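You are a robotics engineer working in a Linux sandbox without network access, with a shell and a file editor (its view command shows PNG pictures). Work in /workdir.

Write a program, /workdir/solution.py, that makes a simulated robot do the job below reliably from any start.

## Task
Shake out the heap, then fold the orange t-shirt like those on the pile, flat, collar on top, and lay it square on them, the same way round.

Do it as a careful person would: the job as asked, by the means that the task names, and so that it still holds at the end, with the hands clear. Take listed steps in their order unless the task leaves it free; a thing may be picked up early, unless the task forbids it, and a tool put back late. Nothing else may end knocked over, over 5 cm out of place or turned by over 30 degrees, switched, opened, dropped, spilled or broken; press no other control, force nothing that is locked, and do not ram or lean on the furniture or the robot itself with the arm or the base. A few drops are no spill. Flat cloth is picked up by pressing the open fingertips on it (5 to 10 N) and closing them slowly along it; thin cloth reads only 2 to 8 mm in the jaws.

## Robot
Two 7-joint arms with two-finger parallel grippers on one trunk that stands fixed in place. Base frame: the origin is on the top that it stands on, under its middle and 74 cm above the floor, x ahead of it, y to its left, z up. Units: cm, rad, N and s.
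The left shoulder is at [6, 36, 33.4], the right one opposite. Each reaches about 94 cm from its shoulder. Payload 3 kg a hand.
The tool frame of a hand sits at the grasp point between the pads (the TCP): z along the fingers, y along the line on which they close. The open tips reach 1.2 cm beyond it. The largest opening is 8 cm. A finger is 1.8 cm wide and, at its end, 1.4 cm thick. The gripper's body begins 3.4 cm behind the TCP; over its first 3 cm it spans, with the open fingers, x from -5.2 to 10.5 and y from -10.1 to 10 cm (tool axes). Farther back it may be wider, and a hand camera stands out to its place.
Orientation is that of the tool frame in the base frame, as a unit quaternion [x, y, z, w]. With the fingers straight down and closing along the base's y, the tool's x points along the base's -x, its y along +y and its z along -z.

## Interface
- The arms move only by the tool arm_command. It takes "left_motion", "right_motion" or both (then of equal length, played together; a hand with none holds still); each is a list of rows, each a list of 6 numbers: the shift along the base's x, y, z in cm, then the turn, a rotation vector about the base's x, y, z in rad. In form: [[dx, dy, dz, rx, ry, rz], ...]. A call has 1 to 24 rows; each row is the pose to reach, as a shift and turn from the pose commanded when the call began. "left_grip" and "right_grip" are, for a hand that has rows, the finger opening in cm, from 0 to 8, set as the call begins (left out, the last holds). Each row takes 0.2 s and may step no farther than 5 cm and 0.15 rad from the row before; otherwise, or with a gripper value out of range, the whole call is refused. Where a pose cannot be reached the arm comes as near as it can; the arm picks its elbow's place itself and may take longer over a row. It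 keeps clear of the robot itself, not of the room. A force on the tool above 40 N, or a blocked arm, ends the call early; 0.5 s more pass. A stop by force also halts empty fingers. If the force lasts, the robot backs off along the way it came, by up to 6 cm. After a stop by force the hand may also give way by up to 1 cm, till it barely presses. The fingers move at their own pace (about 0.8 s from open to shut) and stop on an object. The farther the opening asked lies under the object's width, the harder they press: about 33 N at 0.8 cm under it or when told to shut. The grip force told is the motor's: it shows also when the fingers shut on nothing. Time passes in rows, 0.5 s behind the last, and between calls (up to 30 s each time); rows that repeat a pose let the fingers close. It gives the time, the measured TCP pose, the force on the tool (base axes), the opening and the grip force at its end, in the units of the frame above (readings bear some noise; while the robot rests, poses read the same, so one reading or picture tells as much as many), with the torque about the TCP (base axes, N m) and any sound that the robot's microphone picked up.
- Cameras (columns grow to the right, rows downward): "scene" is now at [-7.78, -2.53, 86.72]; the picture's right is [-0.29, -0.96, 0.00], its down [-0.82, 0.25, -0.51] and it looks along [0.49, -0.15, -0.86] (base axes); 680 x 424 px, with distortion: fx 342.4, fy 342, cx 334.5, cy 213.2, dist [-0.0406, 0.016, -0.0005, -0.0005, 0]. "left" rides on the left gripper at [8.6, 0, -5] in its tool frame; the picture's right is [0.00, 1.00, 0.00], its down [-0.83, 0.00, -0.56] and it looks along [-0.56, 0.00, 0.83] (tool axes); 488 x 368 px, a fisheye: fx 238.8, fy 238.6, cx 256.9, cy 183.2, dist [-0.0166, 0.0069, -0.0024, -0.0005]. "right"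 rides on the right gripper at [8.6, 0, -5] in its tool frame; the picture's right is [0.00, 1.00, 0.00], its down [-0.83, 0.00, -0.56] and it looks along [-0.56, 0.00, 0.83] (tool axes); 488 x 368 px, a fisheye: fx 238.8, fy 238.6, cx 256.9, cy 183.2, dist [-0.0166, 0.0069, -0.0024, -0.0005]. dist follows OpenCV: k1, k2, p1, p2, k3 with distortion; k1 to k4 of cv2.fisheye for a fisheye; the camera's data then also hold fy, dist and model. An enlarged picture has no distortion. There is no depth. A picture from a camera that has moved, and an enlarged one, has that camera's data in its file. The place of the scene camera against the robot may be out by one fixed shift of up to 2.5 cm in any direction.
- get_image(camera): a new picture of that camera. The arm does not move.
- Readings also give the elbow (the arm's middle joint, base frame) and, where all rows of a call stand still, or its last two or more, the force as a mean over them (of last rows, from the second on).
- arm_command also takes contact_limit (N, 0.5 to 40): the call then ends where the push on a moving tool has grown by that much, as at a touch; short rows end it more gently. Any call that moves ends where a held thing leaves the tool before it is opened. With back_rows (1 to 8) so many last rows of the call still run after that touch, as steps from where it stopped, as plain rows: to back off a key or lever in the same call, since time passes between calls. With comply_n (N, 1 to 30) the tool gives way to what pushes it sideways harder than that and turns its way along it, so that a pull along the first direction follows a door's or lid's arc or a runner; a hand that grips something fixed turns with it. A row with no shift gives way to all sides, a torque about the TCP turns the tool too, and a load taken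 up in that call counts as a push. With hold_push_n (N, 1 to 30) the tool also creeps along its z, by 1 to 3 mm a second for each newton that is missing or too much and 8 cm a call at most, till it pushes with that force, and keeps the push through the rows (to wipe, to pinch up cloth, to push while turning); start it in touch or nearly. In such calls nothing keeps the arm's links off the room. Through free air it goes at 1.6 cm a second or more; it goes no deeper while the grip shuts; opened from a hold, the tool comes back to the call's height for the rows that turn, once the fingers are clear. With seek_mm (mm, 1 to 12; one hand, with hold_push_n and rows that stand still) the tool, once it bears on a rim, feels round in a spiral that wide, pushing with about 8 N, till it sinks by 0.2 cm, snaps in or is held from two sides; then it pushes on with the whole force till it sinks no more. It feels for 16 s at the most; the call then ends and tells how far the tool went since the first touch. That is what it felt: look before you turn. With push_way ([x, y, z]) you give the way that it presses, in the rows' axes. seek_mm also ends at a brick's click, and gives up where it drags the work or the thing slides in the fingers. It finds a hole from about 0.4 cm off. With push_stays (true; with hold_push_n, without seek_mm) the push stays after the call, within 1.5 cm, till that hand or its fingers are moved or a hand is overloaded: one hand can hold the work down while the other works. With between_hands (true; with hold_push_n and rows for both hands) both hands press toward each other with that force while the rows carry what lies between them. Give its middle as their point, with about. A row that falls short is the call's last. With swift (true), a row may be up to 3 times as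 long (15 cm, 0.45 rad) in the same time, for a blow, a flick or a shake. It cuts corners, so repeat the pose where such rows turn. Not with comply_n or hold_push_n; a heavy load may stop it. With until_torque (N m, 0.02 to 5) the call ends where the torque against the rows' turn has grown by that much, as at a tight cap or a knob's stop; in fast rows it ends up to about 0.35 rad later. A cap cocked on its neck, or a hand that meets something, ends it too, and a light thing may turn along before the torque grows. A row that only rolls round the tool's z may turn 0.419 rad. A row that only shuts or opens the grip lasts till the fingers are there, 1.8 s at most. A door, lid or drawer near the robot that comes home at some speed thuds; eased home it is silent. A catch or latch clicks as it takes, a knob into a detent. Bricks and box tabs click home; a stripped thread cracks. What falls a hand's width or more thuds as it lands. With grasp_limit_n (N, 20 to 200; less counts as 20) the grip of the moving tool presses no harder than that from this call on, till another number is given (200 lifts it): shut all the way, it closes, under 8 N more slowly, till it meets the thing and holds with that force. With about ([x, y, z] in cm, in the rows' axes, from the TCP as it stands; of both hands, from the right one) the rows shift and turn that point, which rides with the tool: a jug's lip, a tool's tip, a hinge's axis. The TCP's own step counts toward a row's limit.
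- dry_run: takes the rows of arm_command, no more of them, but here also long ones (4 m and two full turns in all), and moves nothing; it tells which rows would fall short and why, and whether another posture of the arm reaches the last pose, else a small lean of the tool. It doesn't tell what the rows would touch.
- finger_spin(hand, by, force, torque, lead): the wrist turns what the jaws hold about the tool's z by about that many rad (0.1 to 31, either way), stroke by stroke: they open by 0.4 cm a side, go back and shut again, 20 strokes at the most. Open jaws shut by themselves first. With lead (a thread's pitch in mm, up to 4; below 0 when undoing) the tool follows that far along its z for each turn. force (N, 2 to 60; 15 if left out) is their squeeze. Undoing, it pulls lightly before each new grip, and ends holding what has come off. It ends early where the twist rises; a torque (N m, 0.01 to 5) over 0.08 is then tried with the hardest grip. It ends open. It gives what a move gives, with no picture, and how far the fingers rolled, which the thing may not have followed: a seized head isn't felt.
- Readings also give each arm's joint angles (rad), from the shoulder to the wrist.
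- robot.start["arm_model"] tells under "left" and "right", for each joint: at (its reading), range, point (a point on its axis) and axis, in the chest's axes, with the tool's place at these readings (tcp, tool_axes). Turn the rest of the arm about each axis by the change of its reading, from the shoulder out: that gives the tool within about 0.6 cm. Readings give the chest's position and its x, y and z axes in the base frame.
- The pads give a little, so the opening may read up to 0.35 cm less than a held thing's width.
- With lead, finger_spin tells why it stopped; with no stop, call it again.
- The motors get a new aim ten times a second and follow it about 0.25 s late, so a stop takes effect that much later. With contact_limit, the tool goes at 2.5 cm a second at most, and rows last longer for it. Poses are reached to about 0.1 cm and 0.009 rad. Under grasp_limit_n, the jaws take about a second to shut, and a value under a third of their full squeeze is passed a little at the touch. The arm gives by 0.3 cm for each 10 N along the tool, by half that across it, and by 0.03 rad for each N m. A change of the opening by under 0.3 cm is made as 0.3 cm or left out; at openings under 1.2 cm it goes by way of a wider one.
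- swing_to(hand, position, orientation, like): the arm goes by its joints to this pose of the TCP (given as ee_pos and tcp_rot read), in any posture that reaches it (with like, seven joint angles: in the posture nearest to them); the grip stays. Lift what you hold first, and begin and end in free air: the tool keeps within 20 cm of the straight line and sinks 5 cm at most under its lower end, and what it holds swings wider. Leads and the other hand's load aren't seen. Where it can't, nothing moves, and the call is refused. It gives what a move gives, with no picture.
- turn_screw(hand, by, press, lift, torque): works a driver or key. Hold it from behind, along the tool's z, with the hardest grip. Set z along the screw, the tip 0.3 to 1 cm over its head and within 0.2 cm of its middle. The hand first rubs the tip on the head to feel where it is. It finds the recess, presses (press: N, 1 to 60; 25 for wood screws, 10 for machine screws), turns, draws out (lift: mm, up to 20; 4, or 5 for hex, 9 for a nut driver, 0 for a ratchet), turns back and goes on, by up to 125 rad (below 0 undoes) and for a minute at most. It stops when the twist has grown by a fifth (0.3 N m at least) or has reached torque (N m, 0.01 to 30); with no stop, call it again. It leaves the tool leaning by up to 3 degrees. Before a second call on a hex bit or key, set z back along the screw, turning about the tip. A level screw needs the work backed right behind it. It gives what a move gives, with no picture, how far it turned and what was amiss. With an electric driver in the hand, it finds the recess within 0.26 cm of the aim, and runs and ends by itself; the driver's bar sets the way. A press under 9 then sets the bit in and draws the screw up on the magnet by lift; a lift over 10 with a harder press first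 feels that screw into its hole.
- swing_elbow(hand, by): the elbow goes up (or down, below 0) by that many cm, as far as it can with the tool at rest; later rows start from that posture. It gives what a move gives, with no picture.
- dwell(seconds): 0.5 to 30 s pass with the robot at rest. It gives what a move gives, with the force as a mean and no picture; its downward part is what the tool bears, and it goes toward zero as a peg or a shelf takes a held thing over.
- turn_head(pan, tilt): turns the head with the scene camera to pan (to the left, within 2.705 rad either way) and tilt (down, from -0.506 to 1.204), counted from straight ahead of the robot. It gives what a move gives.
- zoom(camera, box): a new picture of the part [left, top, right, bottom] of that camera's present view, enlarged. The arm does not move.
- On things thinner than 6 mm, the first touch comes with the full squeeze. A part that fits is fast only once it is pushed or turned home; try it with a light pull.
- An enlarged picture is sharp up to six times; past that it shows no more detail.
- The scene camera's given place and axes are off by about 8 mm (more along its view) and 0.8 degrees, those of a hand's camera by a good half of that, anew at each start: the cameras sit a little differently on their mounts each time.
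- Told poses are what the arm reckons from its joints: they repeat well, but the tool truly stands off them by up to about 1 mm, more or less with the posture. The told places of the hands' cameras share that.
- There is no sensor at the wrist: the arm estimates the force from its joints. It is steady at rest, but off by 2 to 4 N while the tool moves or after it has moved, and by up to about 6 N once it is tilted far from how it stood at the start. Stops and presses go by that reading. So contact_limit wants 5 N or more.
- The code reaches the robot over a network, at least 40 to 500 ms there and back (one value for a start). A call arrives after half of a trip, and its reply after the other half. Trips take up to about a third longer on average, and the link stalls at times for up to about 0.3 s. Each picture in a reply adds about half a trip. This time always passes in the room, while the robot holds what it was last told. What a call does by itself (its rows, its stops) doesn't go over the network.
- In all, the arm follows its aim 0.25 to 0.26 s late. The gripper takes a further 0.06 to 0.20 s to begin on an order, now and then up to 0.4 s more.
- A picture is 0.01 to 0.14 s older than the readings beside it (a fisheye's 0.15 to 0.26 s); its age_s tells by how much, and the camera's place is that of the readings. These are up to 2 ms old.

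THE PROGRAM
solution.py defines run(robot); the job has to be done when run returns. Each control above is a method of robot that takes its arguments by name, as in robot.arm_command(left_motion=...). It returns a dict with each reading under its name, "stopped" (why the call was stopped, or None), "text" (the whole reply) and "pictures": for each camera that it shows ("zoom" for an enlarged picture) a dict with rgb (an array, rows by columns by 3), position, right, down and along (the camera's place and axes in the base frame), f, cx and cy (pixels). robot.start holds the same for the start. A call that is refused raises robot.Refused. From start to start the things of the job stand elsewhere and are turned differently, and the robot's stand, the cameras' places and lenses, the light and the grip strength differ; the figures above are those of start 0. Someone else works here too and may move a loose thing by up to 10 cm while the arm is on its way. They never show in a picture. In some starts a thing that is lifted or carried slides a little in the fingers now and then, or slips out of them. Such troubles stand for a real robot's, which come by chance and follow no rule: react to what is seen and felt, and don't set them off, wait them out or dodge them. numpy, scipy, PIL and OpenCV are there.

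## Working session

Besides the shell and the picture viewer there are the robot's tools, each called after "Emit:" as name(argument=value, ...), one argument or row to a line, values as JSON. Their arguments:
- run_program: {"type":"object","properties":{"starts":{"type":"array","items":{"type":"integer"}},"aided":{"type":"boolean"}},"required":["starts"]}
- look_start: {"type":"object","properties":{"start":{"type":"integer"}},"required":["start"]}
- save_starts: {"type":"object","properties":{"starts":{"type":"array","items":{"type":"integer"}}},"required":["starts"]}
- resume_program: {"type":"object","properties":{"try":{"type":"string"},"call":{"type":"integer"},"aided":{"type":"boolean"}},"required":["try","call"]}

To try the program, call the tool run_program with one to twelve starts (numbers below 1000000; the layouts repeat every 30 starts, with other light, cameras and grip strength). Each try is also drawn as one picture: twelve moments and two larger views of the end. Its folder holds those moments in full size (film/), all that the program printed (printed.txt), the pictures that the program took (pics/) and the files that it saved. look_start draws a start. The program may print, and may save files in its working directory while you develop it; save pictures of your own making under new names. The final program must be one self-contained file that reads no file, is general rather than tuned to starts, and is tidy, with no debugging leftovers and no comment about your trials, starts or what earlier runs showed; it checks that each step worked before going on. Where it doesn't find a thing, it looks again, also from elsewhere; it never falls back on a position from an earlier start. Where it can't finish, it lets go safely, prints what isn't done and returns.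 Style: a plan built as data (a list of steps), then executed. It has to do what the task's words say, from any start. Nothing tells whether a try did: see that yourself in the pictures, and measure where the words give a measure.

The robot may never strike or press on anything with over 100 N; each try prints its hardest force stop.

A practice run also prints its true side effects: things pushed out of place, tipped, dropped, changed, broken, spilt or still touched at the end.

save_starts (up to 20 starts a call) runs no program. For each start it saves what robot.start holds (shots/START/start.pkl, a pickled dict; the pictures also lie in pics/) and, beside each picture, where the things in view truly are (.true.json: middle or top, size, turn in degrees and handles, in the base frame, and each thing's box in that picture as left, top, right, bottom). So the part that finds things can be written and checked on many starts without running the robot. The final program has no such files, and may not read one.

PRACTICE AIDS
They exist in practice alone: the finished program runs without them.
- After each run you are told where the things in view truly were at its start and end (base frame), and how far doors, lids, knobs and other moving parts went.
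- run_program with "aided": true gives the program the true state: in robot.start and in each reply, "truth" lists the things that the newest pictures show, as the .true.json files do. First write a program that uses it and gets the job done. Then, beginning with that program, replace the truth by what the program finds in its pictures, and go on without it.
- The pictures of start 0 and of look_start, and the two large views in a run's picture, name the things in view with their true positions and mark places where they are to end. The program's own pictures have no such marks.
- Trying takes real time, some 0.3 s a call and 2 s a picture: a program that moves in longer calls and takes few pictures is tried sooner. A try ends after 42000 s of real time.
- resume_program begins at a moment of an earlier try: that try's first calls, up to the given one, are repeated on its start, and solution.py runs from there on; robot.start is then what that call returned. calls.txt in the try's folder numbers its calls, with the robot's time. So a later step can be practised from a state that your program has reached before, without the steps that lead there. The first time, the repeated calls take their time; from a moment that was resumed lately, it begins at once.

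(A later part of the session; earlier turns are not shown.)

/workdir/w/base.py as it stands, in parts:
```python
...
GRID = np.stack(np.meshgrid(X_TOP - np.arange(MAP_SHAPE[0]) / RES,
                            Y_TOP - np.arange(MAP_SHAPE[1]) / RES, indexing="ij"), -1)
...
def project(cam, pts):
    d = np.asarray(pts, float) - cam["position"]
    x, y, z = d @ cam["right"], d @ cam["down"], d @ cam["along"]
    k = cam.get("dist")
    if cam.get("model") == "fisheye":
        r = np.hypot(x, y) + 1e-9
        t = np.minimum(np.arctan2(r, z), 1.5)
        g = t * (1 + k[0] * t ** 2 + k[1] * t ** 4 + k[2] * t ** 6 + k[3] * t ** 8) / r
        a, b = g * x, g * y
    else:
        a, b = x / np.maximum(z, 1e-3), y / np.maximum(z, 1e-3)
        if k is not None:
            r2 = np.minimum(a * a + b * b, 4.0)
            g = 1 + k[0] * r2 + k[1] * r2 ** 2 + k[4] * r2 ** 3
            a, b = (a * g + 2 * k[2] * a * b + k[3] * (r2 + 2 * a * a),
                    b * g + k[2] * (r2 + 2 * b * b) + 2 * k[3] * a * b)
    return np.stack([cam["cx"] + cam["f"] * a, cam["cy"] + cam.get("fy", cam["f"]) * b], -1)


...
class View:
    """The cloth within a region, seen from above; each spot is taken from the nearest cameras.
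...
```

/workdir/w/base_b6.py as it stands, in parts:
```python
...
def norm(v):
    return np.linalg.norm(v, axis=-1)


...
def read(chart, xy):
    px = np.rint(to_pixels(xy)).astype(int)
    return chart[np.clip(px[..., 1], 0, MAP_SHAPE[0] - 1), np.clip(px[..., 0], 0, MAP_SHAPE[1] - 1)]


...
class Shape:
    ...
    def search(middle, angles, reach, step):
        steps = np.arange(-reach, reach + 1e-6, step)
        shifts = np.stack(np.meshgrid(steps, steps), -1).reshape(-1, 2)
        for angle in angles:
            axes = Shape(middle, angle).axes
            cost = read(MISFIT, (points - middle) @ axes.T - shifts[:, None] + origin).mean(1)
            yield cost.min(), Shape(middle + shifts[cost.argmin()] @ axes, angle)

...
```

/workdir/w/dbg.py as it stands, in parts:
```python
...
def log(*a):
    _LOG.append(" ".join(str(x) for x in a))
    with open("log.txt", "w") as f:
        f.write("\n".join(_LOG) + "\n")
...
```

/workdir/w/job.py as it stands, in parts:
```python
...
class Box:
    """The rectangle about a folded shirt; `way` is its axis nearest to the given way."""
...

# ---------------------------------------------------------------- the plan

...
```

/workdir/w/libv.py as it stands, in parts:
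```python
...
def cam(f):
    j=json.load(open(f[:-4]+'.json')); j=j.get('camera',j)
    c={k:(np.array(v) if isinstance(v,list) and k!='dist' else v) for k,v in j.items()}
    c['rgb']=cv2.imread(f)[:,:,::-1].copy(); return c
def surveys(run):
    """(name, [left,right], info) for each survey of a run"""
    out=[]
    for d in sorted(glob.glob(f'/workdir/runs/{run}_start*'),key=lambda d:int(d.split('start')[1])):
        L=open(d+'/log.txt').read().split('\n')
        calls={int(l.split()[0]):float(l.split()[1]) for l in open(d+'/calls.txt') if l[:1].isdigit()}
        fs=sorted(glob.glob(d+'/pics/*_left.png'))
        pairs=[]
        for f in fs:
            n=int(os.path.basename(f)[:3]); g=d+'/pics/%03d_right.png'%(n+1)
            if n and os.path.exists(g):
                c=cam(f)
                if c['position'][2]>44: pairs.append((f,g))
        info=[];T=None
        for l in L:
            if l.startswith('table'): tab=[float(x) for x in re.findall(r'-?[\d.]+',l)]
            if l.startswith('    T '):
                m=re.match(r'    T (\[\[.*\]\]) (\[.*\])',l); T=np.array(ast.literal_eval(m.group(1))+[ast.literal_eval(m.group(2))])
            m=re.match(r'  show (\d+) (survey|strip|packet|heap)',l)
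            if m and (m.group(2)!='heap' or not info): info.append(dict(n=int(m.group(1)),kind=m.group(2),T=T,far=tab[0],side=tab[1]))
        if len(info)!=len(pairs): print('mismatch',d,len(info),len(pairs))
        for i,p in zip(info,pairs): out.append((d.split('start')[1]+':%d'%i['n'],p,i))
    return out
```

View /tmp/a.png

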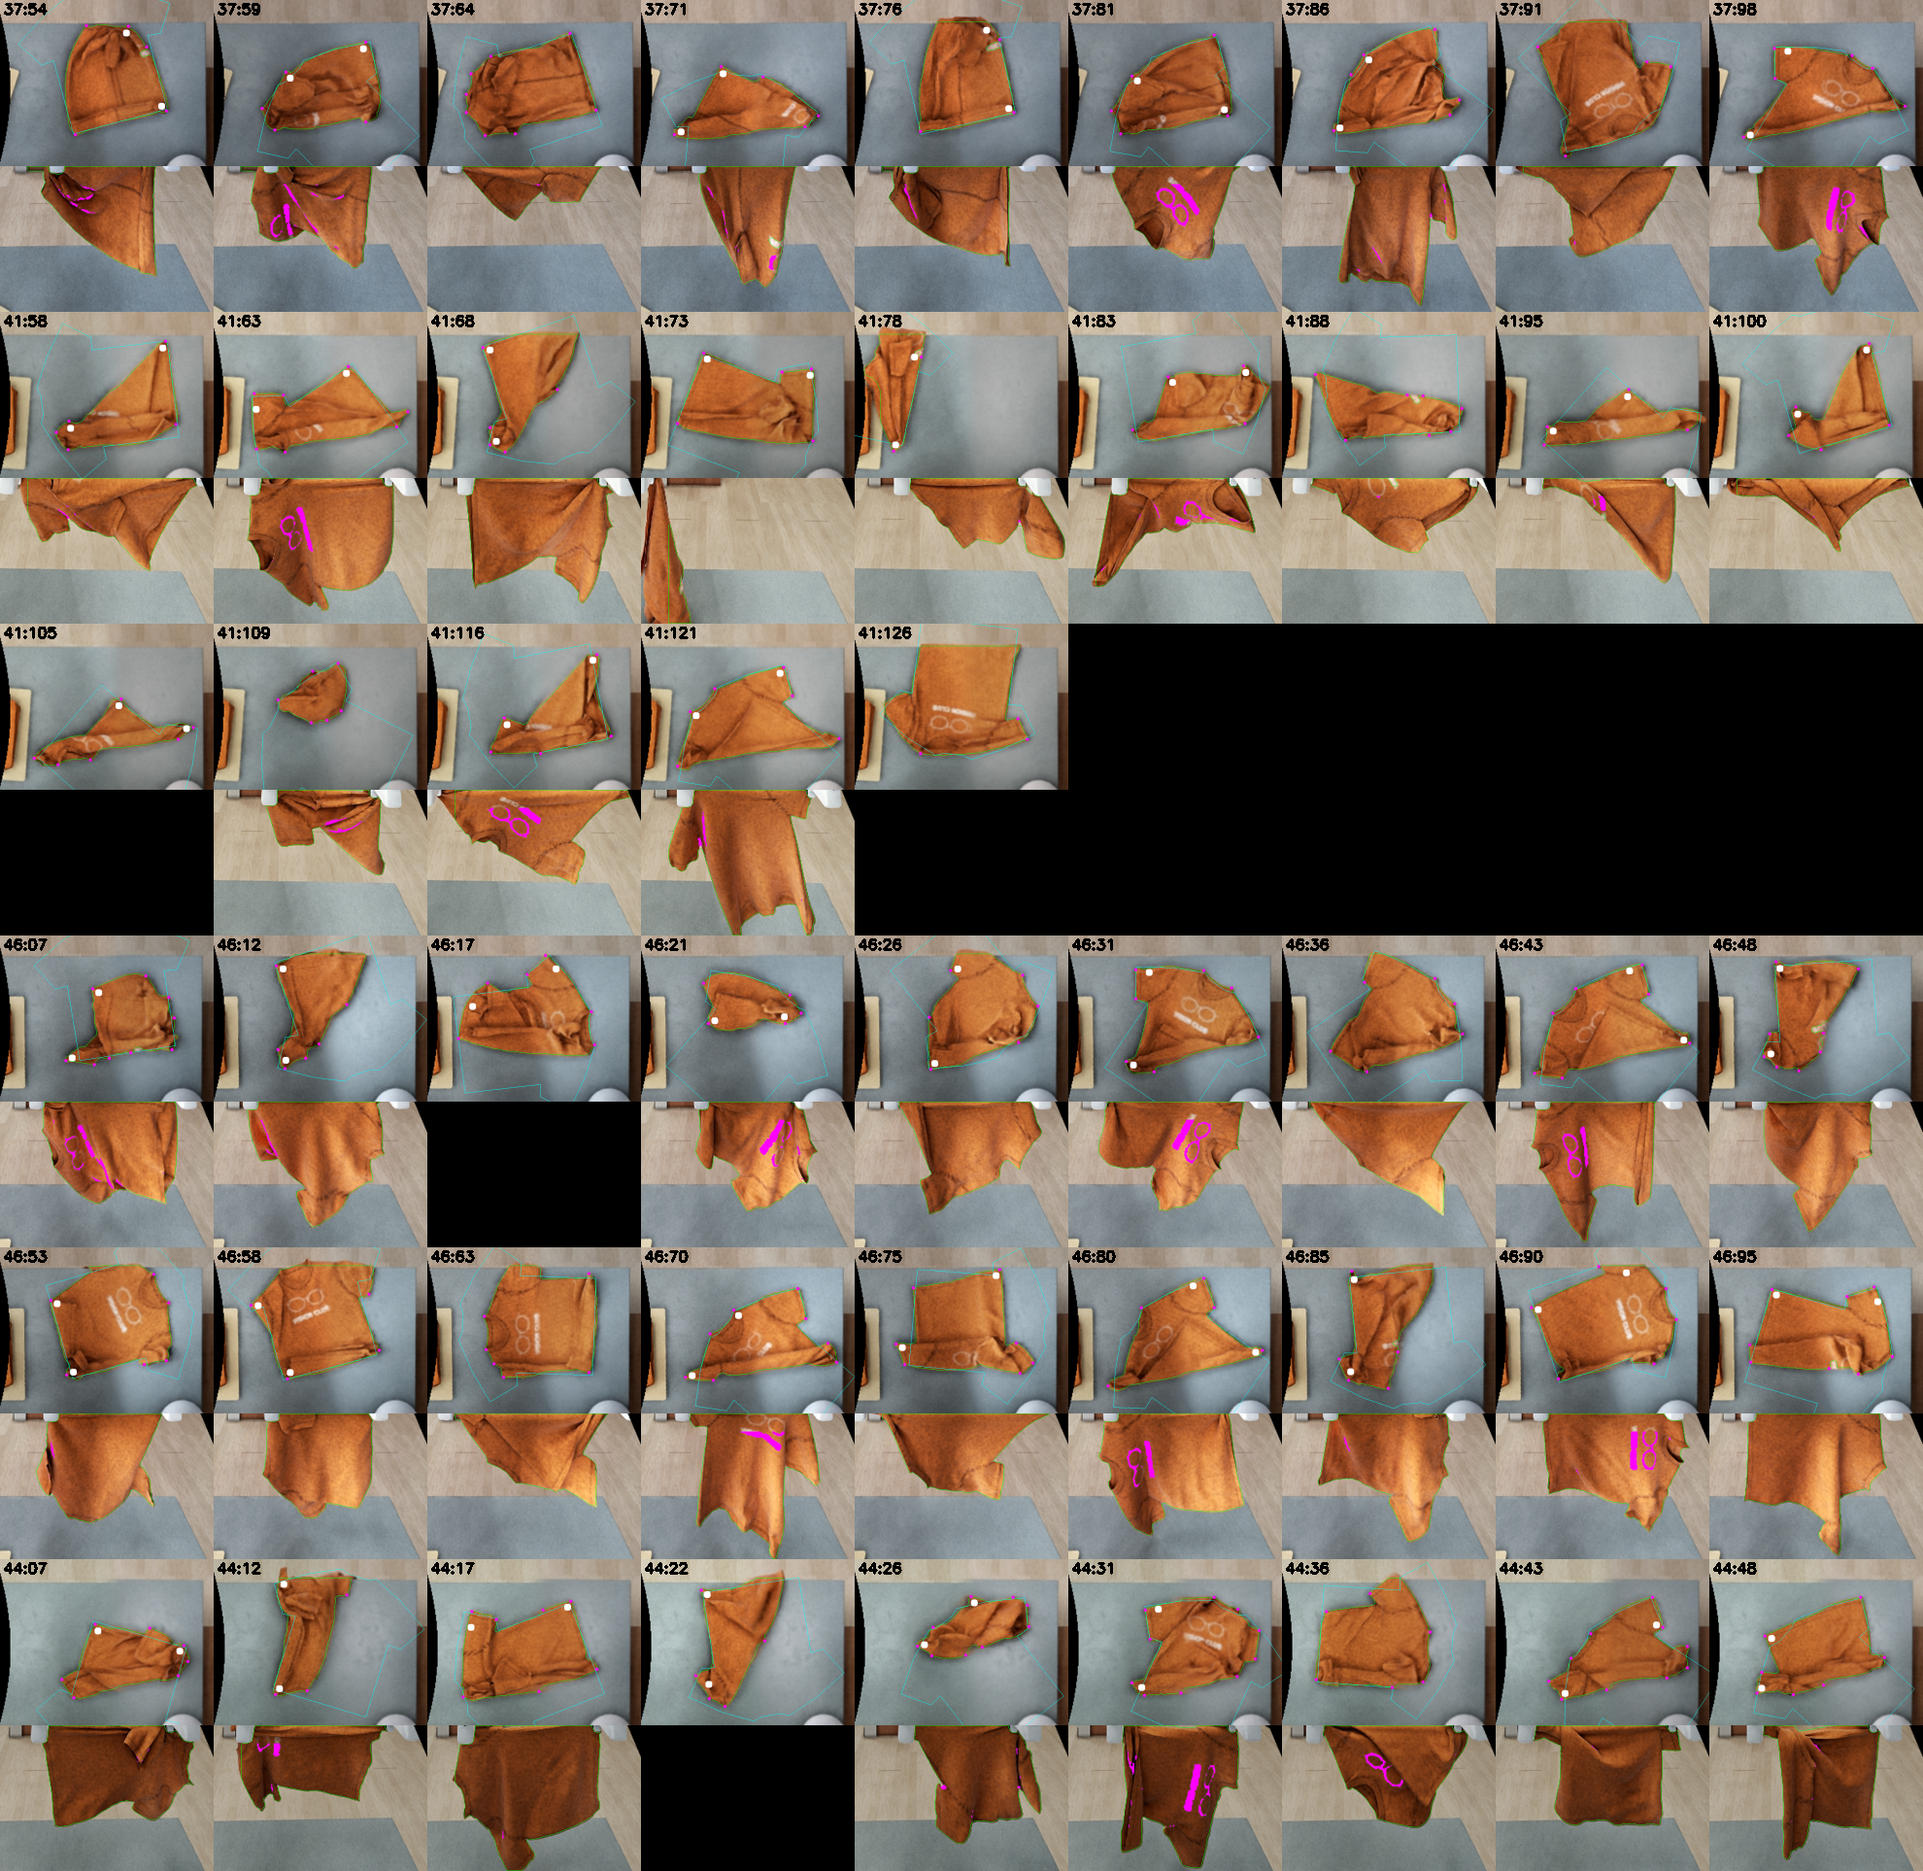

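```bash
cd /workdir; grep -nE -B4 -A3 "force|Force|blocked" runs/020_start41/log.txt | cut -c1-260 | head -50; for s in 41 44 46; do grep -B3 "slipped" runs/020_start$s/log.txt | grep -E "t=|PINCH|TAUT" | sed -E 's/ q\([^)]*\)//g' | cut -c1-200; echo; done
```

```text
57-  t=99.1 l (47.0 -8.1 1.4) w3.99 F(-1 1 8) e24 q(0.8 0.7 -0.0 2.0 0.0 0.5 -1.8) r (43.0 -39.1 17.1) w0.67 F(1 0 -2) e7 q(0.1 -0.2 -0.2 2.8 -0.1 0.6 -1.6) 45s {'hold_push_n': 7} 
58-  t=101.7 l (47.0 -8.2 1.4) w0.34 F(0 -0 6) e24 q(0.8 0.7 -0.0 2.0 0.0 0.5 -1.8) r (43.0 -39.1 17.1) w0.67 F(1 0 -2) e7 q(0.1 -0.2 -0.2 2.8 -0.1 0.6 -1.6) 77s {'left_grip': 0.0, 'hold_push_n': 7} 
59-PINCH {'left': ([46.9, -8.0], 1.9, -147, 0, 0.34)}
60-  t=106.4 l (43.9 4.5 45.6) w0.34 F(-0 0 -2) e8 q(1.0 -0.2 -0.3 2.0 -0.1 1.4 -0.8) r (44.0 -30.4 46.0) w0.67 F(1 0 -2) e-3 q(0.2 -0.6 -0.1 2.3 -0.0 1.4 -1.4) 160s  
61:  t=110.0 l (44.0 10.3 46.0) w0.32 F(1 -5 -2) e6 q(1.0 -0.3 -0.3 2.1 -0.1 1.4 -0.9) r (44.0 -36.3 46.0) w0.67 F(0 5 -1) e-4 q(0.2 -0.6 -0.2 2.3 -0.1 1.4 -1.5) 115s {'contact_limit': 6} stopped in row 8 (right hand): the force on the tool changed by as much 
62-TAUT 45.1
63-  t=111.9 l (44.1 9.6 46.0) w0.32 F(0 -4 -1) e7 q(1.0 -0.3 -0.3 2.1 -0.1 1.4 -0.9) r (44.1 -35.6 46.0) w0.67 F(1 2 -1) e-4 q(0.2 -0.6 -0.1 2.3 -0.1 1.4 -1.5) 76s {'swift': True} 
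64-  show 10 face
--
84-  t=134.1 l (37.6 -9.4 1.5) w4.03 F(-0 1 7) e21 q(0.9 0.6 0.0 2.2 -0.1 0.4 -0.8) r (30.4 -38.6 2.2) w3.97 F(-1 -2 11) e20 q(-0.3 0.2 0.1 2.9 -0.4 0.4 0.0) 57s {'hold_push_n': 7} 
85-  t=139.8 l (37.7 -9.4 1.5) w0.42 F(-2 -1 6) e21 q(0.9 0.6 0.0 2.2 -0.1 0.4 -0.8) r (30.3 -38.6 2.2) w0.50 F(0 0 8) e20 q(-0.3 0.2 0.1 2.9 -0.4 0.4 0.0) 268s {'left_grip': 0.0, 'right_grip': 0.0, 'hold_push_n': 7} 
86-PINCH {'left': ([37.6, -9.3], 2.2, -103, 0, 0.42), 'right': ([30.3, -38.6], 2.2, 17, -22, 0.5)}
87-  t=144.9 l (43.9 2.0 45.6) w0.42 F(-1 -1 -1) e8 q(0.7 -0.2 0.0 1.9 0.0 1.4 -0.8) r (44.0 -28.1 45.8) w0.32 F(0 -0 -1) e-4 q(-0.1 -0.6 0.2 2.3 0.1 1.4 -1.5) 229s  
88:  t=148.7 l (43.9 8.3 45.9) w0.42 F(-0 -4 -2) e6 q(0.7 -0.3 -0.1 2.1 -0.0 1.4 -0.9) r (44.0 -34.4 46.0) w0.29 F(1 5 -0) e-4 q(-0.1 -0.6 0.1 2.3 0.1 1.4 -1.6) 121s {'contact_limit': 6} stopped in row 8 (right hand): the force on the tool changed by as much a
89-TAUT 41.2
90-  show 15 face
91-HANG fill 17.6 print 7 hem_leftward 0.0 False shallow 14.3
--
110-  t=171.7 l (40.4 -2.8 1.4) w4.05 F(-1 2 8) e21 q(0.9 0.5 -0.0 2.3 0.0 0.3 -1.1) r (33.1 -23.4 1.9) w3.99 F(2 0 6) e21 q(0.3 0.3 0.1 2.8 -0.7 0.4 -0.1) 58s {'hold_push_n': 7} 
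111-  t=173.0 l (40.3 -2.8 1.4) w0.32 F(-2 1 7) e21 q(0.9 0.5 -0.0 2.3 0.0 0.3 -1.1) r (33.0 -23.5 1.9) w0.48 F(-1 -1 7) e21 q(0.3 0.3 0.1 2.8 -0.7 0.4 -0.1) 67s {'left_grip': 0.0, 'right_grip': 0.0, 'hold_push_n': 7} 
112-PINCH {'left': ([40.3, -2.7], 2.2, -109, 0, 0.32), 'right': ([33.1, -23.4], 2.2, 71, -16, 0.48)}
113-  t=176.2 l (43.9 -2.0 45.7) w0.32 F(1 -0 -1) e10 q(0.8 -0.1 -0.0 1.8 -0.0 1.4 -0.8) r (44.0 -24.0 45.9) w0.46 F(1 -0 -3) e-2 q(0.3 -0.5 0.0 2.3 0.0 1.4 -1.3) 129s  
114:  t=181.1 l (44.0 7.1 45.9) w0.32 F(0 -5 -1) e6 q(0.8 -0.3 -0.1 2.0 -0.0 1.4 -0.9) r (44.0 -33.1 45.9) w0.46 F(1 3 -2) e-4 q(0.2 -0.6 -0.1 2.3 -0.0 1.4 -1.4) 161s {'contact_limit': 6} stopped in row 11 (left hand): the force on the tool changed by as much 
115-TAUT 38.7
116-  show 20 face
117-HANG fill 16.6 print 1 hem_leftward 0.0 False shallow 13.8
--
136-  t=203.4 l (34.1 -13.9 1.4) w4.01 F(-0 0 7) e20 q(1.0 0.6 0.1 2.1 -0.1 0.4 -0.4) r (35.6 -34.1 1.6) w3.95 F(1 -2 7) e22 q(0.3 0.3 -0.2 2.8 1.1 0.3 -3.0) 36s {'hold_push_n': 7} 
137-  t=209.1 l (34.1 -14.0 1.5) w0.40 F(-0 -0 7) e20 q(1.0 0.6 0.1 2.1 -0.1 0.4 -0.4) r (35.6 -34.1 1.7) w0.63 F(1 -2 7) e22 q(0.3 0.3 -0.2 2.8 1.1 0.3 -3.0) 169s {'left_grip': 0.0, 'right_grip': 0.0, 'hold_push_n': 7} 
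138-PINCH {'left': ([34.1, -13.9], 2.2, -85, 0, 0.4), 'right': ([35.6, -34.2], 2.2, 115, 16, 0.63)}
139-  t=212.7 l (44.0 -2.7 45.5) w0.40 F(1 0 -1) e10 q(0.7 -0.1 0.0 1.8 0.0 1.4 -0.8) r (44.0 -23.1 45.7) w0.53 F(1 -1 -2) e-1 q(0.4 -0.5 -0.1 2.2 -0.0 1.4 -1.2) 131s  
140:  t=217.9 l (43.9 7.0 46.0) w0.40 F(-0 -4 -1) e6 q(0.7 -0.3 -0.1 2.0 -0.0 1.4 -0.9) r (44.0 -33.1 46.0) w0.53 F(1 4 -1) e-3 q(0.4 -0.6 -0.2 2.3 -0.1 1.4 -1.4) 195s {'contact_limit': 6} stopped in row 11 (right hand): the force on the tool changed by as muc
141-TAUT 38.6
142-  show 25 face
143-HANG fill 16.7 print 2 hem_leftward 0.0 False shallow 12.2
--
186-  t=275.7 l (36.9 -4.9 1.4) w4.01 F(-2 3 11) e20 q(0.9 0.5 0.0 2.3 0.0 0.3 -0.8) r (31.9 -37.1 2.1) w4.01 F(1 1 6) e21 q(-0.2 0.2 0.2 2.9 -0.7 0.5 -0.0) 45s {'hold_push_n': 7} 
187-  t=278.1 l (36.9 -5.0 1.4) w0.38 F(0 -0 5) e20 q(0.9 0.5 0.0 2.3 -0.0 0.3 -0.8) r (31.9 -37.1 2.1) w0.19 F(0 2 7) e21 q(-0.2 0.2 0.2 2.8 -0.7 0.5 -0.0) 79s {'left_grip': 0.0, 'right_grip': 0.0, 'hold_push_n': 7} 
188-PINCH {'left': ([36.8, -4.9], 2.2, -99, 0, 0.38), 'right': ([31.9, -37.1], 2.2, 41, -24, 0.19)}
189-  t=282.0 l (44.0 3.4 45.7) w0.38 F(-0 1 -2) e8 q(0.8 -0.2 -0.0 2.0 -0.0 1.4 -0.9) r (43.9 -29.3 45.8) w0.17 F(0 -0 -3) e-4 q(-0.1 -0.6 0.2 2.3 0.1 1.4 -1.5) 105s  
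190:  t=284.7 l (43.9 7.1 45.9) w0.38 F(-0 -3 -0) e6 q(0.8 -0.3 -0.1 2.0 -0.0 1.4 -0.9) r (44.0 -33.1 46.0) w0.17 F(2 2 -2) e-4 q(-0.1 -0.6 0.2 2.3 0.1 1.4 -1.6) 48s {'contact_limit': 6} stopped in row 5 (left hand): the force on the tool changed by as much as
191-TAUT 38.7
192-  show 35 face
193-HANG fill 20.2 print 14 hem_leftward 0.0 False shallow 14.0
--
211-  t=306.9 l (44.8 6.6 1.4) w3.99 F(-0 1 9) e23 q(0.8 0.5 -0.1 2.4 0.1 0.2 -1.4) r (29.4 -30.4 2.1) w3.97 F(1 0 7) e21 q(-0.1 0.2 0.3 2.9 -0.4 0.5 0.1) 30s {'hold_push_n': 7} 
212-  t=309.5 l (44.8 6.6 1.4) w0.40 F(-2 -1 6) e23 q(0.7 0.5 -0.1 2.4 0.1 0.3 -1.4) r (29.3 -30.4 2.1) w0.48 F(0 -0 7) e21 q(-0.1 0.2 0.3 2.9 -0.4 0.5 0.1) 63s {'left_grip': 0.0, 'right_grip': 0.0, 'hold_push_n': 7} 
213-PINCH {'left': ([44.8, 6.6], 2.2, -113, 0, 0.4), 'right': ([29.4, -30.3], 2.2, 27, -24, 0.48)}
214-  t=313.2 l (43.9 7.1 45.7) w0.40 F(0 0 -2) e6 q(0.8 -0.3 -0.1 2.0 -0.0 1.4 -0.9) r (44.0 -33.1 45.8) w0.42 F(1 0 -2) e-4 q(-0.1 -0.6 0.1 2.3 0.1 1.4 -1.5) 117s  
215:  t=316.1 l (44.0 11.0 45.9) w0.40 F(-1 -6 -2) e5 q(0.8 -0.3 -0.2 2.1 -0.1 1.4 -0.9) r (44.0 -37.0 46.0) w0.42 F(2 4 -1) e-4 q(-0.1 -0.6 0.0 2.3 0.0 1.4 -1.6) 68s {'contact_limit': 6} stopped in row 5 (left hand): the force on the tool changed by as much a
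PINCH {'left': ([44.2, -9.3], 1.9, -75, 0, 0.53)}
  t=52.5 l (43.9 3.5 45.6) w0.46 F(-0 -0 0) e7 r (44.0 -29.8 46.0) w0.46 F(1 -0 -1) e-3 156s  
  t=56.1 l (44.0 10.9 46.0) w0.00 F(2 -0 0) e5 r (44.0 -36.9 46.0) w0.46 F(0 -0 -1) e-4 114s {'contact_limit': 6} stopped in row 8 (left hand): the held thing left the tool; the commanded pose is now 
PINCH {'left': ([37.5, -14.9], 2.2, -109, 0, 0.42), 'right': ([29.7, -36.8], 2.2, 11, -24, 0.23)}
  t=824.0 l (44.0 -1.3 45.6) w0.40 F(1 -0 -2) e10 r (44.0 -24.6 45.8) w0.21 F(1 -0 -3) e-3 88s  
  t=827.8 l (44.0 5.2 46.0) w0.40 F(-0 -0 -1) e7 r (44.0 -31.2 46.0) w0.02 F(1 -2 -1) e-4 59s {'contact_limit': 6} stopped in row 8 (left hand): the force on the tool changed by as much as was asked; 

  t=197.4 l (44.0 -1.0 46.0) w0.34 F(-1 -0 -0) e9 r (44.0 -25.0 46.0) w0.65 F(-1 -0 2) e-2 63s {'SWING': 'right'} 
  t=198.2 l (44.0 1.7 46.0) w0.34 F(-0 -2 -1) e8 r (44.0 -27.7 46.0) w0.65 F(0 2 -0) e-3 22s  
  t=201.0 l (44.0 5.9 45.9) w0.34 F(0 -0 -1) e7 r (44.0 -31.9 45.9) w0.00 F(-0 1 1) e-3 86s {'contact_limit': 6} stopped in row 6 (left hand): the force on the tool changed by as much as was asked; th

PINCH {'left': ([40.2, 8.3], 2.2, -66, -2, 0.26), 'right': ([52.2, -18.7], 1.3, 46, 0, 0.32)}
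  t=182.6 l (44.0 1.8 45.8) w0.26 F(1 0 -0) e8 r (43.9 -27.8 45.9) w0.32 F(-1 0 0) e-4 117s  
  t=188.3 l (44.0 13.8 46.0) w0.00 F(0 1 1) e4 r (44.1 -39.8 46.0) w0.32 F(-0 1 0) e-3 118s {'contact_limit': 6} 
```

```bash
cd /workdir; grep -nE "stopped in" runs/020_start41/log.txt | grep -v "changed by as much" | sed -E 's/ q\([^)]*\)//g' | cut -c1-330; cat runs/020_start41/printed.txt | head; grep -nE "OFF" runs/020_start*/log.txt | cut -c1-220 | head -20; grep -nE "F\([^)]*[2-9][0-9][ )]" runs/020_start41/log.txt | sed -E 's/ q\([^)]*\)//g' | cut -c1-250 | head
```

```text
32:  t=56.1 l (44.0 10.9 46.0) w0.00 F(2 -0 0) e5 r (44.0 -36.9 46.0) w0.46 F(0 -0 -1) e-4 114s {'contact_limit': 6} stopped in row 8 (left hand): the held thing left the tool; the commanded pose is now the measured one
357:  t=505.1 l (31.8 8.4 1.6) w0.53 F(0 -1 1) e20 r (43.6 -20.1 1.5) w2.92 F(1 -1 -1) e24 16s {'left_grip': 0.0, 'right_grip': 0.0, 'hold_push_n': 7} stopped in row 1 (right hand): the force on the tool passed its limit at 47 N (the readings are from after the stop); the commanded pose is now the measured one
414:  t=580.5 l (47.8 1.0 1.5) w1.47 F(-1 0 2) e24 r (42.6 -31.4 1.6) w3.28 F(1 -0 -1) e24 36s {'left_grip': 0.0, 'right_grip': 0.0, 'hold_push_n': 7} stopped in row 1 (right hand): the force on the tool passed its limit at 57 N (the readings are from after the stop); the commanded pose is now the measured one
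Setback at 'shake out the heap': the cloth slipped from the fingers.
Setback at 'spread the shirt and fold one side in': the shirt does not lie open.
Setback at 'spread the shirt and fold one side in': the shirt does not lie open.
Setback: the cloth slipped from the fingers.
Setback at 'spread the shirt and fold one side in': the shirt does not lie open.
wall 20157
runs/020_start44/log.txt:283:  OFF {'left': [22.0, 6.0, 14.0, -11.0, -2.0, 0.0], 'right': [38.0, 2.0, 14.0, 155.0, 0.0, 0.0]} ['left hand out of reach, approached as far as the arm can: row 9 (row 9: the arm would meet t
332:  t=475.3 l (25.9 -0.7 1.7) w0.40 F(1 0 7) e18 r (51.8 -29.6 1.4) w0.38 F(-6 -2 32) e27 115s {'left_grip': 0.0, 'right_grip': 0.0, 'hold_push_n': 7} 
```

```bash
cd /workdir; sed -n '353,362p;410,421p' runs/020_start41/log.txt | cut -c1-300; echo; sed -n 328,333p runs/020_start41/log.txt | cut -c1-250;  grep -lE "passed its limit" runs/01[5-9]_start*/log.txt runs/020_start*/log.txt
```

```text
  show 66 close
  aim right [ 0.2 -0.2] 0.08
  t=503.0 l (31.9 8.4 1.9) w4.03 F(1 -0 -1) e20 q(0.6 0.3 0.1 2.7 0.2 0.2 0.5) r (43.5 -20.1 1.8) w3.97 F(0 -1 -1) e24 q(0.4 0.4 -0.0 2.6 0.0 0.1 -1.8) 18s  
  t=504.3 l (31.8 8.4 1.6) w4.03 F(1 0 3) e20 q(0.7 0.4 0.1 2.7 0.2 0.2 0.5) r (43.6 -20.1 1.4) w3.99 F(0 -2 3) e24 q(0.4 0.4 -0.0 2.6 0.0 0.1 -1.8) 25s {'hold_push_n': 7} 
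  t=505.1 l (31.8 8.4 1.6) w0.53 F(0 -1 1) e20 q(0.7 0.4 0.1 2.7 0.2 0.2 0.6) r (43.6 -20.1 1.5) w2.92 F(1 -1 -1) e24 q(0.4 0.4 -0.0 2.6 0.0 0.1 -1.8) 16s {'left_grip': 0.0, 'right_grip': 0.0, 'hold_push_n': 7} stopped in row 1 (right hand): the force on the tool passed its limit at 47 N (the readin
PINCH {'left': ([31.9, 8.5], 1.3, -6, -8, 0.53), 'right': ([43.5, -20.1], 2.1, 125, 0, 2.92)}
  t=509.6 l (44.0 2.4 46.0) w0.32 F(0 0 -2) e7 q(0.5 -0.2 0.2 1.9 0.0 1.4 -0.9) r (44.0 -28.5 45.9) w0.46 F(0 -1 -2) e-3 q(0.3 -0.6 -0.1 2.3 -0.0 1.4 -1.3) 88s  
  t=512.0 l (43.9 5.5 45.9) w0.32 F(1 -5 -1) e6 q(0.5 -0.2 0.1 2.0 0.0 1.4 -0.9) r (44.1 -31.4 46.0) w0.46 F(1 3 -2) e-3 q(0.3 -0.6 -0.1 2.3 -0.1 1.4 -1.4) 66s {'contact_limit': 6} stopped in row 4 (right hand): the force on the tool changed by as much as was asked; the commanded pose now lies on th
TAUT 35.4
  show 67 face
  show 76 close
  aim right [0. 0.] 0.06
  t=577.6 l (47.7 1.1 1.8) w4.03 F(-1 -0 0) e24 q(0.8 0.6 -0.1 2.2 0.1 0.4 -1.3) r (42.6 -31.2 1.9) w4.01 F(-0 -2 -0) e24 q(-0.0 0.3 0.1 2.7 -0.3 0.2 0.0) 29s  
  t=579.5 l (47.8 1.0 1.5) w3.97 F(0 0 7) e24 q(0.8 0.6 -0.1 2.2 0.1 0.4 -1.3) r (42.5 -31.3 1.5) w3.99 F(0 -1 2) e24 q(-0.0 0.3 0.1 2.7 -0.3 0.2 0.0) 65s {'hold_push_n': 7} 
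  t=580.5 l (47.8 1.0 1.5) w1.47 F(-1 0 2) e24 q(0.8 0.6 -0.1 2.2 0.1 0.4 -1.3) r (42.6 -31.4 1.6) w3.28 F(1 -0 -1) e24 q(-0.1 0.3 0.1 2.7 -0.3 0.2 -0.0) 36s {'left_grip': 0.0, 'right_grip': 0.0, 'hold_push_n': 7} stopped in row 1 (right hand): the force on the tool passed its limit at 57 N (the rea
PINCH {'left': ([47.7, 1.1], 2.1, -111, 0, 1.47), 'right': ([42.6, -31.3], 1.3, 20, -6, 3.28)}
  t=584.9 l (44.0 3.4 45.9) w0.44 F(-1 0 -1) e8 q(0.8 -0.2 -0.1 2.0 -0.0 1.4 -0.8) r (44.0 -29.3 45.9) w3.97 F(0 -1 -2) e-4 q(-0.2 -0.6 0.3 2.3 0.1 1.4 -1.5) 124s  
  t=590.5 l (44.0 15.0 46.0) w0.44 F(-0 -0 -1) e4 q(0.8 -0.4 -0.2 2.2 -0.1 1.4 -1.0) r (43.9 -40.9 45.9) w3.97 F(1 -0 -1) e-3 q(-0.2 -0.6 0.1 2.3 0.0 1.4 -1.7) 138s {'contact_limit': 6} 
TAUT 54.5
  show 77 face
HANG fill 2.2 print 0 hem_leftward 0.0 False shallow 0.0
LAY False left left u 20.7 back

  show 61 close
  aim right [ 0.5 -0.2] 0.15
  t=468.2 l (25.9 -0.7 2.0) w4.03 F(-1 1 4) e18 q(0.9 0.4 0.2 2.6 -0.2 0.3 0.3) r (51.8 -29.6 1.8) w3.95 F(0 -1 -1) e27 q(0.2 0.5 -0.1 2.5 0.2 0.2 -2.3) 21s  
  t=469.5 l (25.9 -0.8 2.0) w4.03 F(-0 0 6) e18 q(0.9 0.4 0.2 2.6 -0.2 0.3 0.3) r (51.8 -29.6 1.4) w3.99 F(-2 -1 10) e27 q(0.2 0.5 -0.1 2.5 0.2 0.2 -2.3) 24s {'hold_push_n': 7} 
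  t=475.3 l (25.9 -0.7 1.7) w0.40 F(1 0 7) e18 q(0.9 0.4 0.1 2.6 -0.2 0.2 0.4) r (51.8 -29.6 1.4) w0.38 F(-6 -2 32) e27 q(0.2 0.5 -0.1 2.5 0.1 0.2 -2.3) 115s {'left_grip': 0.0, 'right_grip': 0.0, 'hold_push_n': 7} 
PINCH {'left': ([25.8, -0.6], 2.2, -49, -4, 0.4), 'right': ([51.7, -29.6], 2.2, 131, 0, 0.38)}
runs/017_start7/log.txt
runs/018_start17/log.txt
runs/018_start20/log.txt
runs/018_start23/log.txt
runs/020_start41/log.txt
```

```bash
cd /workdir; grep -hE "passed its limit" runs/01[5-9]_start*/log.txt | sed -E 's/\(the readings.*//' | cut -c1-290; python3 - <<'EOF'
import glob,re,numpy as np
R=[]
for f in sorted(glob.glob('/workdir/runs/0[12][0789]_start*/log.txt')):
    if int(f.split('/')[3][:3])<17: continue
    L=open(f).read().split('\n'); pt=None
    for i,l in enumerate(L):
        m=re.match(r'  t=(\S+)',l)
        if not m: continue
        t=float(m.group(1))
        if "_grip': 0.0" in l and 'hold_push' in l:
            for h in ('left','right'):
                if h+"_grip': 0.0" in l:
                    g=re.search(h[0]+r' \(([^)]*)\) w(\S+) F\(([^)]*)\) e\S+ q\(([^)]*)\)',l)
                    g0=re.search(h[0]+r' \(([^)]*)\) w(\S+) F\(([^)]*)\) e\S+ q\(([^)]*)\)',L[i-1])
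                    if g and g0:
                        q=np.array(g.group(4).split(),float); F=np.array(g.group(3).split(),float); F0=np.array(g0.group(3).split(),float)
                        R.append((h=='right',q[5],np.linalg.norm(F),F0[2],t-pt,float(g.group(2)),'passed' in l and h+' hand' in l,float(g0.group(1).split()[2])))
        pt=t
R=np.array(R,float); print(len(R))
for lo,hi in((-1,.05),(.05,.15),(.15,.25),(.25,.35),(.35,.55),(.55,3)):
    for r in (0,1):
        k=(R[:,1]>lo)&(R[:,1]<=hi)&(R[:,0]==r)
        if k.any(): print('q6',lo,hi,'LR'[r],k.sum(),'F>15: %d'%(R[k,2]>15).sum(),'stops %d'%R[k,6].sum(),'slow %d'%(R[k,4]>4).sum(),'miss %d'%(R[k,5]<.1).sum(),'F0<4: %d'%(R[k,3]<4).sum(),'z',np.percentile(R[k,7],[5,50]))
EOF
```

```text
  t=126.8 l (31.9 -0.6 1.5) w0.27 F(0 0 3) e19 q(0.9 0.4 0.0 2.5 -0.1 0.2 -0.2) r (39.2 -25.7 1.5) w0.36 F(-1 0 2) e23 q(0.3 0.3 0.0 2.8 0.1 0.0 -1.6) 31s {'left_grip': 0.0, 'right_grip': 0.0, 'hold_push_n': 7} stopped in row 1 (right hand): the force on the tool passed its limit at 53 N 
  t=127.0 l (51.3 1.5 1.5) w3.98 F(-1 1 1) e26 q(0.7 0.6 -0.0 2.1 0.1 0.4 -2.1) r (22.0 1.7 1.3) w3.95 F(-1 -2 3) e15 q(1.1 0.4 0.1 2.6 -0.2 0.1 1.4) 52s {'hold_push_n': 7} stopped in row 3 (right hand): the force on the tool passed its limit at 53 N 
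  t=140.0 l (42.0 30.0 30.1) w4.97 F(-2 -1 1) e-1 q(0.6 -0.6 -0.4 2.7 -0.2 1.0 -1.2) r (40.5 -29.0 1.5) w2.35 F(1 0 4) e23 q(0.3 0.3 -0.0 2.8 0.5 0.0 -2.9) 20s {'right_grip': 0.0, 'hold_push_n': 7} stopped in row 1 (right hand): the force on the tool passed its limit at 49 N 
  t=319.5 l (53.7 -13.7 1.5) w0.38 F(-2 -2 3) e27 q(0.8 0.9 0.0 1.6 -0.0 0.7 -1.3) r (37.7 -38.4 1.5) w0.41 F(-2 1 10) e23 q(-0.0 0.3 0.0 2.9 0.2 -0.1 -1.4) 164s {'left_grip': 0.0, 'right_grip': 0.0, 'hold_push_n': 7} stopped in row 1 (right hand): the force on the tool passed its limit at
  t=23.0 l (42.1 30.0 30.0) w8.01 F(-1 -1 -1) e-1 q(0.6 -0.6 -0.4 2.7 -0.3 1.0 -1.2) r (30.1 -19.5 1.4) w0.37 F(-2 1 4) e20 q(0.6 0.3 0.1 3.0 0.2 -0.1 -2.4) 75s {'right_grip': 0.0, 'hold_push_n': 7} stopped in row 1 (right hand): the force on the tool passed its limit at 49 N 
978
q6 -1 0.05 L 22 F>15: 1 stops 0 slow 14 miss 0 F0<4: 2 z [1.405 1.7  ]
q6 -1 0.05 R 40 F>15: 1 stops 4 slow 20 miss 0 F0<4: 12 z [1.5 1.6]
q6 0.05 0.15 L 20 F>15: 0 stops 0 slow 14 miss 0 F0<4: 2 z [1.5 1.7]
q6 0.05 0.15 R 98 F>15: 1 stops 1 slow 41 miss 0 F0<4: 15 z [1.4 1.6]
q6 0.15 0.25 L 92 F>15: 1 stops 0 slow 47 miss 0 F0<4: 20 z [1.4 1.5]
q6 0.15 0.25 R 152 F>15: 2 stops 1 slow 53 miss 0 F0<4: 41 z [1.4 1.5]
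q6 0.25 0.35 L 109 F>15: 1 stops 0 slow 40 miss 0 F0<4: 14 z [1.4 1.5]
q6 0.25 0.35 R 120 F>15: 0 stops 0 slow 49 miss 0 F0<4: 42 z [1.4 1.5]
q6 0.35 0.55 L 133 F>15: 0 stops 0 slow 58 miss 0 F0<4: 9 z [1.4 1.5]
q6 0.35 0.55 R 69 F>15: 1 stops 0 slow 29 miss 0 F0<4: 17 z [1.4 1.8]
q6 0.55 3 L 115 F>15: 0 stops 0 slow 38 miss 0 F0<4: 35 z [1.4 1.6]
q6 0.55 3 R 8 F>15: 0 stops 0 slow 6 miss 0 F0<4: 0 z [1.4  1.45]
```

```bash
cd /workdir/w; cat > t42.py <<'EOF'
from libv import *
import sys,pickle
exec(open('dbg.py').read()+open('base.py').read()); src=open('job.py').read(); exec(src[:src.index('# ---------------------------------------------------------------- the plan')])
show=lambda *a:None; log=lambda *a:None
out={}
for run in sys.argv[1:]:
  S=surveys(run)
  for k,(name,(f,g),info) in enumerate(S):
    if info['kind']!='strip': continue
    region=(GRID[...,0]<info['far']+.3)&(GRID[...,0]>20)&(GRID[...,1]>-42)&(GRID[...,1]<14)
    cs=[cam(f),cam(g)]; V=[View([c],region,0.7) for c in cs]; B=View(cs,region,.7)
    both=V[0].known&V[1].known
    ov=GRID[both&V[0].mask]; 
    ms=[GRID[v.mask&both&(abs(GRID[...,1]+12)<8)] for v in V]
    b=Box(B,np.array([0,-1.]))
    own=(B.points-b.middle)@b.axes.T
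    w=[np.ptp(own[abs(own[:,1]-s)<1.5,0]) for s in (-18,0,14)]
    nxt=S[k+1] if k+1<len(S) and S[k+1][2]['kind']=='packet' else None
    pa=Box(View([cam(x) for x in nxt[1]],region,1.2),b.way).angle if nxt else np.nan
    print(name,'dx(R-L) %.2f'%(ms[1][:,0].mean()-ms[0][:,0].mean()),'widths',np.round(w,1),'angle %.1f packet %+.1f'%(b.angle,pa-b.angle))
    out[name]=(f,g,info)
pickle.dump(out,open('/tmp/strips.pkl','wb'))
EOF
python3 t42.py 019 020
```

```text
mismatch /workdir/runs/019_start33 16 19
mismatch /workdir/runs/019_start34 18 20
mismatch /workdir/runs/019_start35 20 21
mismatch /workdir/runs/019_start56 16 17
30:15 dx(R-L) -0.70 widths [17.  19.  19.4] angle -92.5 packet +6.0
31:34 dx(R-L) -0.83 widths [19.5 19.7 19. ] angle -96.5 packet -2.6
32:25 dx(R-L) -0.28 widths [18.6 18.8 18.6] angle -94.4 packet +0.9
33:15 dx(R-L) 0.02 widths [17.1 18.4 19.1] angle -92.7 packet -0.0
34:35 dx(R-L) 0.65 widths [15.8 18.6 18.8] angle -88.8 packet +0.3
34:82 dx(R-L) 0.43 widths [23.8 24.6 33.3] angle -88.7 packet -0.7
35:92 dx(R-L) 0.60 widths [24.8 25.3 33.9] angle -88.0 packet -3.1
54:20 dx(R-L) 0.26 widths [17.5 18.3 18.2] angle -95.9 packet +0.7
55:45 dx(R-L) 0.19 widths [14.8 18.5 18.8] angle -89.8 packet +2.8
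56:74 dx(R-L) 0.33 widths [24.7 25.1 33.7] angle -91.4 packet -2.5
57:20 dx(R-L) 0.17 widths [18.8 19.2 19.2] angle -93.1 packet +4.7
58:25 dx(R-L) 0.03 widths [17.3 18.7 18.2] angle -92.9 packet +6.9
59:20 dx(R-L) 0.92 widths [15.3 17.3 17.5] angle -91.9 packet +5.6
mismatch /workdir/runs/020_start37 24 25
mismatch /workdir/runs/020_start38 7 6
mismatch /workdir/runs/020_start39 13 14
mismatch /workdir/runs/020_start41 24 28
mismatch /workdir/runs/020_start43 15 17
mismatch /workdir/runs/020_start44 29 31
mismatch /workdir/runs/020_start46 23 22
mismatch /workdir/runs/020_start47 8 6
36:30 dx(R-L) 1.26 widths [15.5 17.8 18.5] angle -90.9 packet +2.7
37:116 dx(R-L) -0.09 widths [23.5 24.  32.8] angle -90.5 packet -2.1Traceback (most recent call last):
  File "/workdir/w/t42.py", line 17, in <module>
    w=[np.ptp(own[abs(own[:,1]-s)<1.5,0]) for s in (-18,0,14)]
       ~~~~~~^^^^^^^^^^^^^^^^^^^^^^^^^^^^
    return _methods._ptp(a, axis=axis, out=out, **kwargs)
           ~~~~~~~~~~~~~^^^^^^^^^^^^^^^^^^^^^^^^^^^^^^^^^
    umr_maximum(a, axis, None, out, keepdims),
    ~~~~~~~~~~~^^^^^^^^^^^^^^^^^^^^^^^^^^^^^^
ValueError: zero-size array to reduction operation maximum which has no identity
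```

```bash
cd /workdir/w; cat > t42.py <<'EOF'
from libv import *
import sys,pickle
exec(open('dbg.py').read()+open('base.py').read()); src=open('job.py').read(); exec(src[:src.index('# ---------------------------------------------------------------- the plan')])
show=lambda *a:None; log=lambda *a:None
out={}
for run in sys.argv[1:]:
 for d in sorted(glob.glob(f'/workdir/runs/{run}_start*')):
  far=float([l for l in open(d+'/log.txt') if l.startswith('table')][0].split()[1])
  region=(GRID[...,0]<far+.3)&(GRID[...,0]>20)&(GRID[...,1]>-42)&(GRID[...,1]<14); prev=None
  for f in sorted(glob.glob(d+'/pics/*_left.png')):
    n=int(os.path.basename(f)[:3]); g=d+'/pics/%03d_right.png'%(n+1)
    if not(n and os.path.exists(g)): continue
    cs=[cam(f),cam(g)]
    if cs[0]['position'][2]<44: continue
    B=View(cs,region,.7)
    if B.area<200: prev=None; continue
    b=Box(B,np.array([0,-1.]))
    if prev and b.length<26: print(prev[0],'packet %+.1f'%(b.angle-prev[1]))
    elif prev: print(prev[0])
    prev=None
    if not(15<b.width<21 and 39<b.length<46 and b.fill>.95): continue
    V=[View([c],region,0.7) for c in cs]; both=V[0].known&V[1].known
    ms=[GRID[v.mask&both&(abs(GRID[...,1]+12)<8)] for v in V]
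    own=(B.points-b.middle)@b.axes.T
    w=[np.ptp(own[abs(own[:,1]-s)<1.5,0]) for s in (-18,-6,14)]
    dx=ms[1][:,0].mean()-ms[0][:,0].mean()
    prev=('%s dx(R-L) %+.2f widths %.1f %.1f %.1f angle %.1f'%(d[-2:],dx,*w,b.angle),b.angle)
    out[d[-2:]]=(f,g,far,dx)
pickle.dump(out,open('/tmp/strips.pkl','wb'))
EOF
python3 t42.py 019 020
```

```text
30 dx(R-L) -0.70 widths 17.0 18.9 19.4 angle -92.5 packet +6.0
31 dx(R-L) -0.83 widths 19.5 19.9 19.0 angle -96.5 packet -2.7
32 dx(R-L) -0.28 widths 18.6 18.9 18.6 angle -94.4 packet +0.8
33 dx(R-L) +0.02 widths 17.1 18.1 19.1 angle -92.7 packet +0.0
34 dx(R-L) +0.65 widths 15.8 18.1 18.8 angle -88.8 packet -0.2
34 dx(R-L) +0.67 widths 17.8 18.3 18.0 angle -92.6 packet +5.1
35 dx(R-L) +0.64 widths 17.3 17.6 17.7 angle -91.2 packet +1.2
54 dx(R-L) +0.26 widths 17.5 18.1 18.2 angle -95.9 packet +0.7
55 dx(R-L) +0.19 widths 14.8 17.8 18.8 angle -89.8 packet +2.8
56 dx(R-L) +0.43 widths 17.3 18.1 17.6 angle -94.0 packet +4.1
57 dx(R-L) +0.17 widths 18.8 19.2 19.2 angle -93.1 packet +4.6
58 dx(R-L) +0.03 widths 17.3 18.4 18.2 angle -92.9 packet +6.8
59 dx(R-L) +0.92 widths 15.3 16.6 17.5 angle -91.9 packet +5.5
36 dx(R-L) +1.26 widths 15.5 17.3 18.5 angle -90.9 packet +2.5
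37 dx(R-L) +0.26 widths 16.2 16.8 17.8 angle -92.5 packet +2.4
38 dx(R-L) +0.67 widths 16.5 18.0 17.5 angle -91.6 packet +3.4
39 dx(R-L) +0.68 widths 14.8 17.3 18.0 angle -91.6
39 dx(R-L) +0.69 widths 15.0 17.3 18.1 angle -91.6
39 dx(R-L) +0.66 widths 16.5 17.4 17.1 angle -92.5 packet +4.7
40 dx(R-L) +2.27 widths 15.8 16.8 18.8 angle -89.0 packet +4.3
42 dx(R-L) +0.01 widths 19.6 19.6 19.5 angle -94.8 packet +0.4
43 dx(R-L) -0.86 widths 18.8 19.2 19.0 angle -97.0 packet -0.6
43 dx(R-L) -0.84 widths 19.1 19.4 18.8 angle -94.3 packet -1.8
44 dx(R-L) +1.36 widths 14.5 17.3 18.3 angle -89.2
44 dx(R-L) +1.41 widths 14.5 17.3 18.3 angle -89.1
44 dx(R-L) +1.44 widths 16.3 17.3 17.8 angle -88.5 packet +2.7
44 dx(R-L) +1.38 widths 15.8 17.3 18.0 angle -89.8 packet +4.2
45 dx(R-L) -0.12 widths 17.0 17.8 18.8 angle -92.6 packet +5.1
46 dx(R-L) +0.39 widths 17.6 18.4 18.3 angle -92.6 packet +0.9
47 dx(R-L) +1.11 widths 15.0 17.0 18.3 angle -89.4 packet +3.0
```

```bash
cd /workdir; python3 - <<'EOF'
import cv2,re,numpy as np
T=[]
for r,s in (('019',58),('019',30),('019',57),('020',45),('020',38),('019',32),('020',42),('020',46),('019',54)):
    d=f'runs/{r}_start{s}/'; L=open(d+'log.txt').read().split('\n')
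    i=max(k for k,l in enumerate(L) if l.startswith('MEASURE strip')); j=max(k for k,l in enumerate(L) if l.startswith('MEASURE packet'))
    a=cv2.imread(d+'d%02d_strip.png'%int(L[i+1].split()[1])); b=cv2.imread(d+'d%02d_packet.png'%int(L[j+1].split()[1]))
    b[(a==(0,255,0)).all(-1)]=(255,255,255)
    nd=0
    for l in L[i:j]:
        if 'DRY' in l: nd+=1
        m=re.match(r'  t=\S+ l \(([^)]*)\) w([\d.]+) .* r \(([^)]*)\) w([\d.]+)',l)
        if m and 'grip' in l and float(m.group(1).split()[2])<7:
            for k in (1,3):
                p=np.array(m.group(k).split(),float); cv2.circle(b,(int((62-p[1])*8),int((70-p[0])*8)),4,(255,0,255),-1)
    t=cv2.resize(b[100:330,380:780],None,fx=1.6,fy=1.6); cv2.putText(t,'%s way %d'%(s,nd),(5,22),0,0.8,(255,255,255),2); T.append(t)
    print(s,[l.split(' ',2)[2][:60] for l in L[i:j] if l.startswith('  aim')],[re.findall(r'\([\d. -]+\) w([\d.]+)',l) for l in L[i:j] if "_grip': 0.0" in l])
cv2.imwrite('/tmp/a.png',np.vstack([np.hstack(T[i:i+3]) for i in (0,3,6)]))
EOF
```

```text
58 ['aim left [-0.  -0.4] 0.11', 'aim right [-0.1  0.1] 0.19'] [['0.44', '0.44']]
30 ['aim left [-0.1 -0.8] 0.18', 'aim right [ 0.1 -0.4] 0.09'] [['0.42', '0.36']]
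57 ['aim left [-0.2 -1.1] 0.22', 'aim right [ 0.  -1.1] 0.19'] [['0.45', '0.50']]
45 ['aim left [0.  0.1] 0.07', 'aim right [-0.   0.7] 0.18'] [['0.55', '0.39']]
38 ['aim left [ 0.  -0.1] 0.06', 'aim right [-0.  -0.3] 0.06'] [['0.36', '0.36']]
32 ['aim left [-0.1 -0.9] 0.22', 'aim right [ 0.  -0.8] 0.12'] [['0.36', '0.34']]
42 ['aim left [ 0.  -0.8] 0.12', 'aim right [-0.1 -0. ] 0.08'] [['0.43', '0.38']]
46 ['aim left [-0.1  0.3] 0.07', 'aim right [ 0.1 -0.1] 0.03'] [['0.49', '0.38']]
54 ['aim left [ 0.  -0.1] 0.12', 'aim right [-0.1 -0.3] 0.12'] [['0.35', '0.35']]
```

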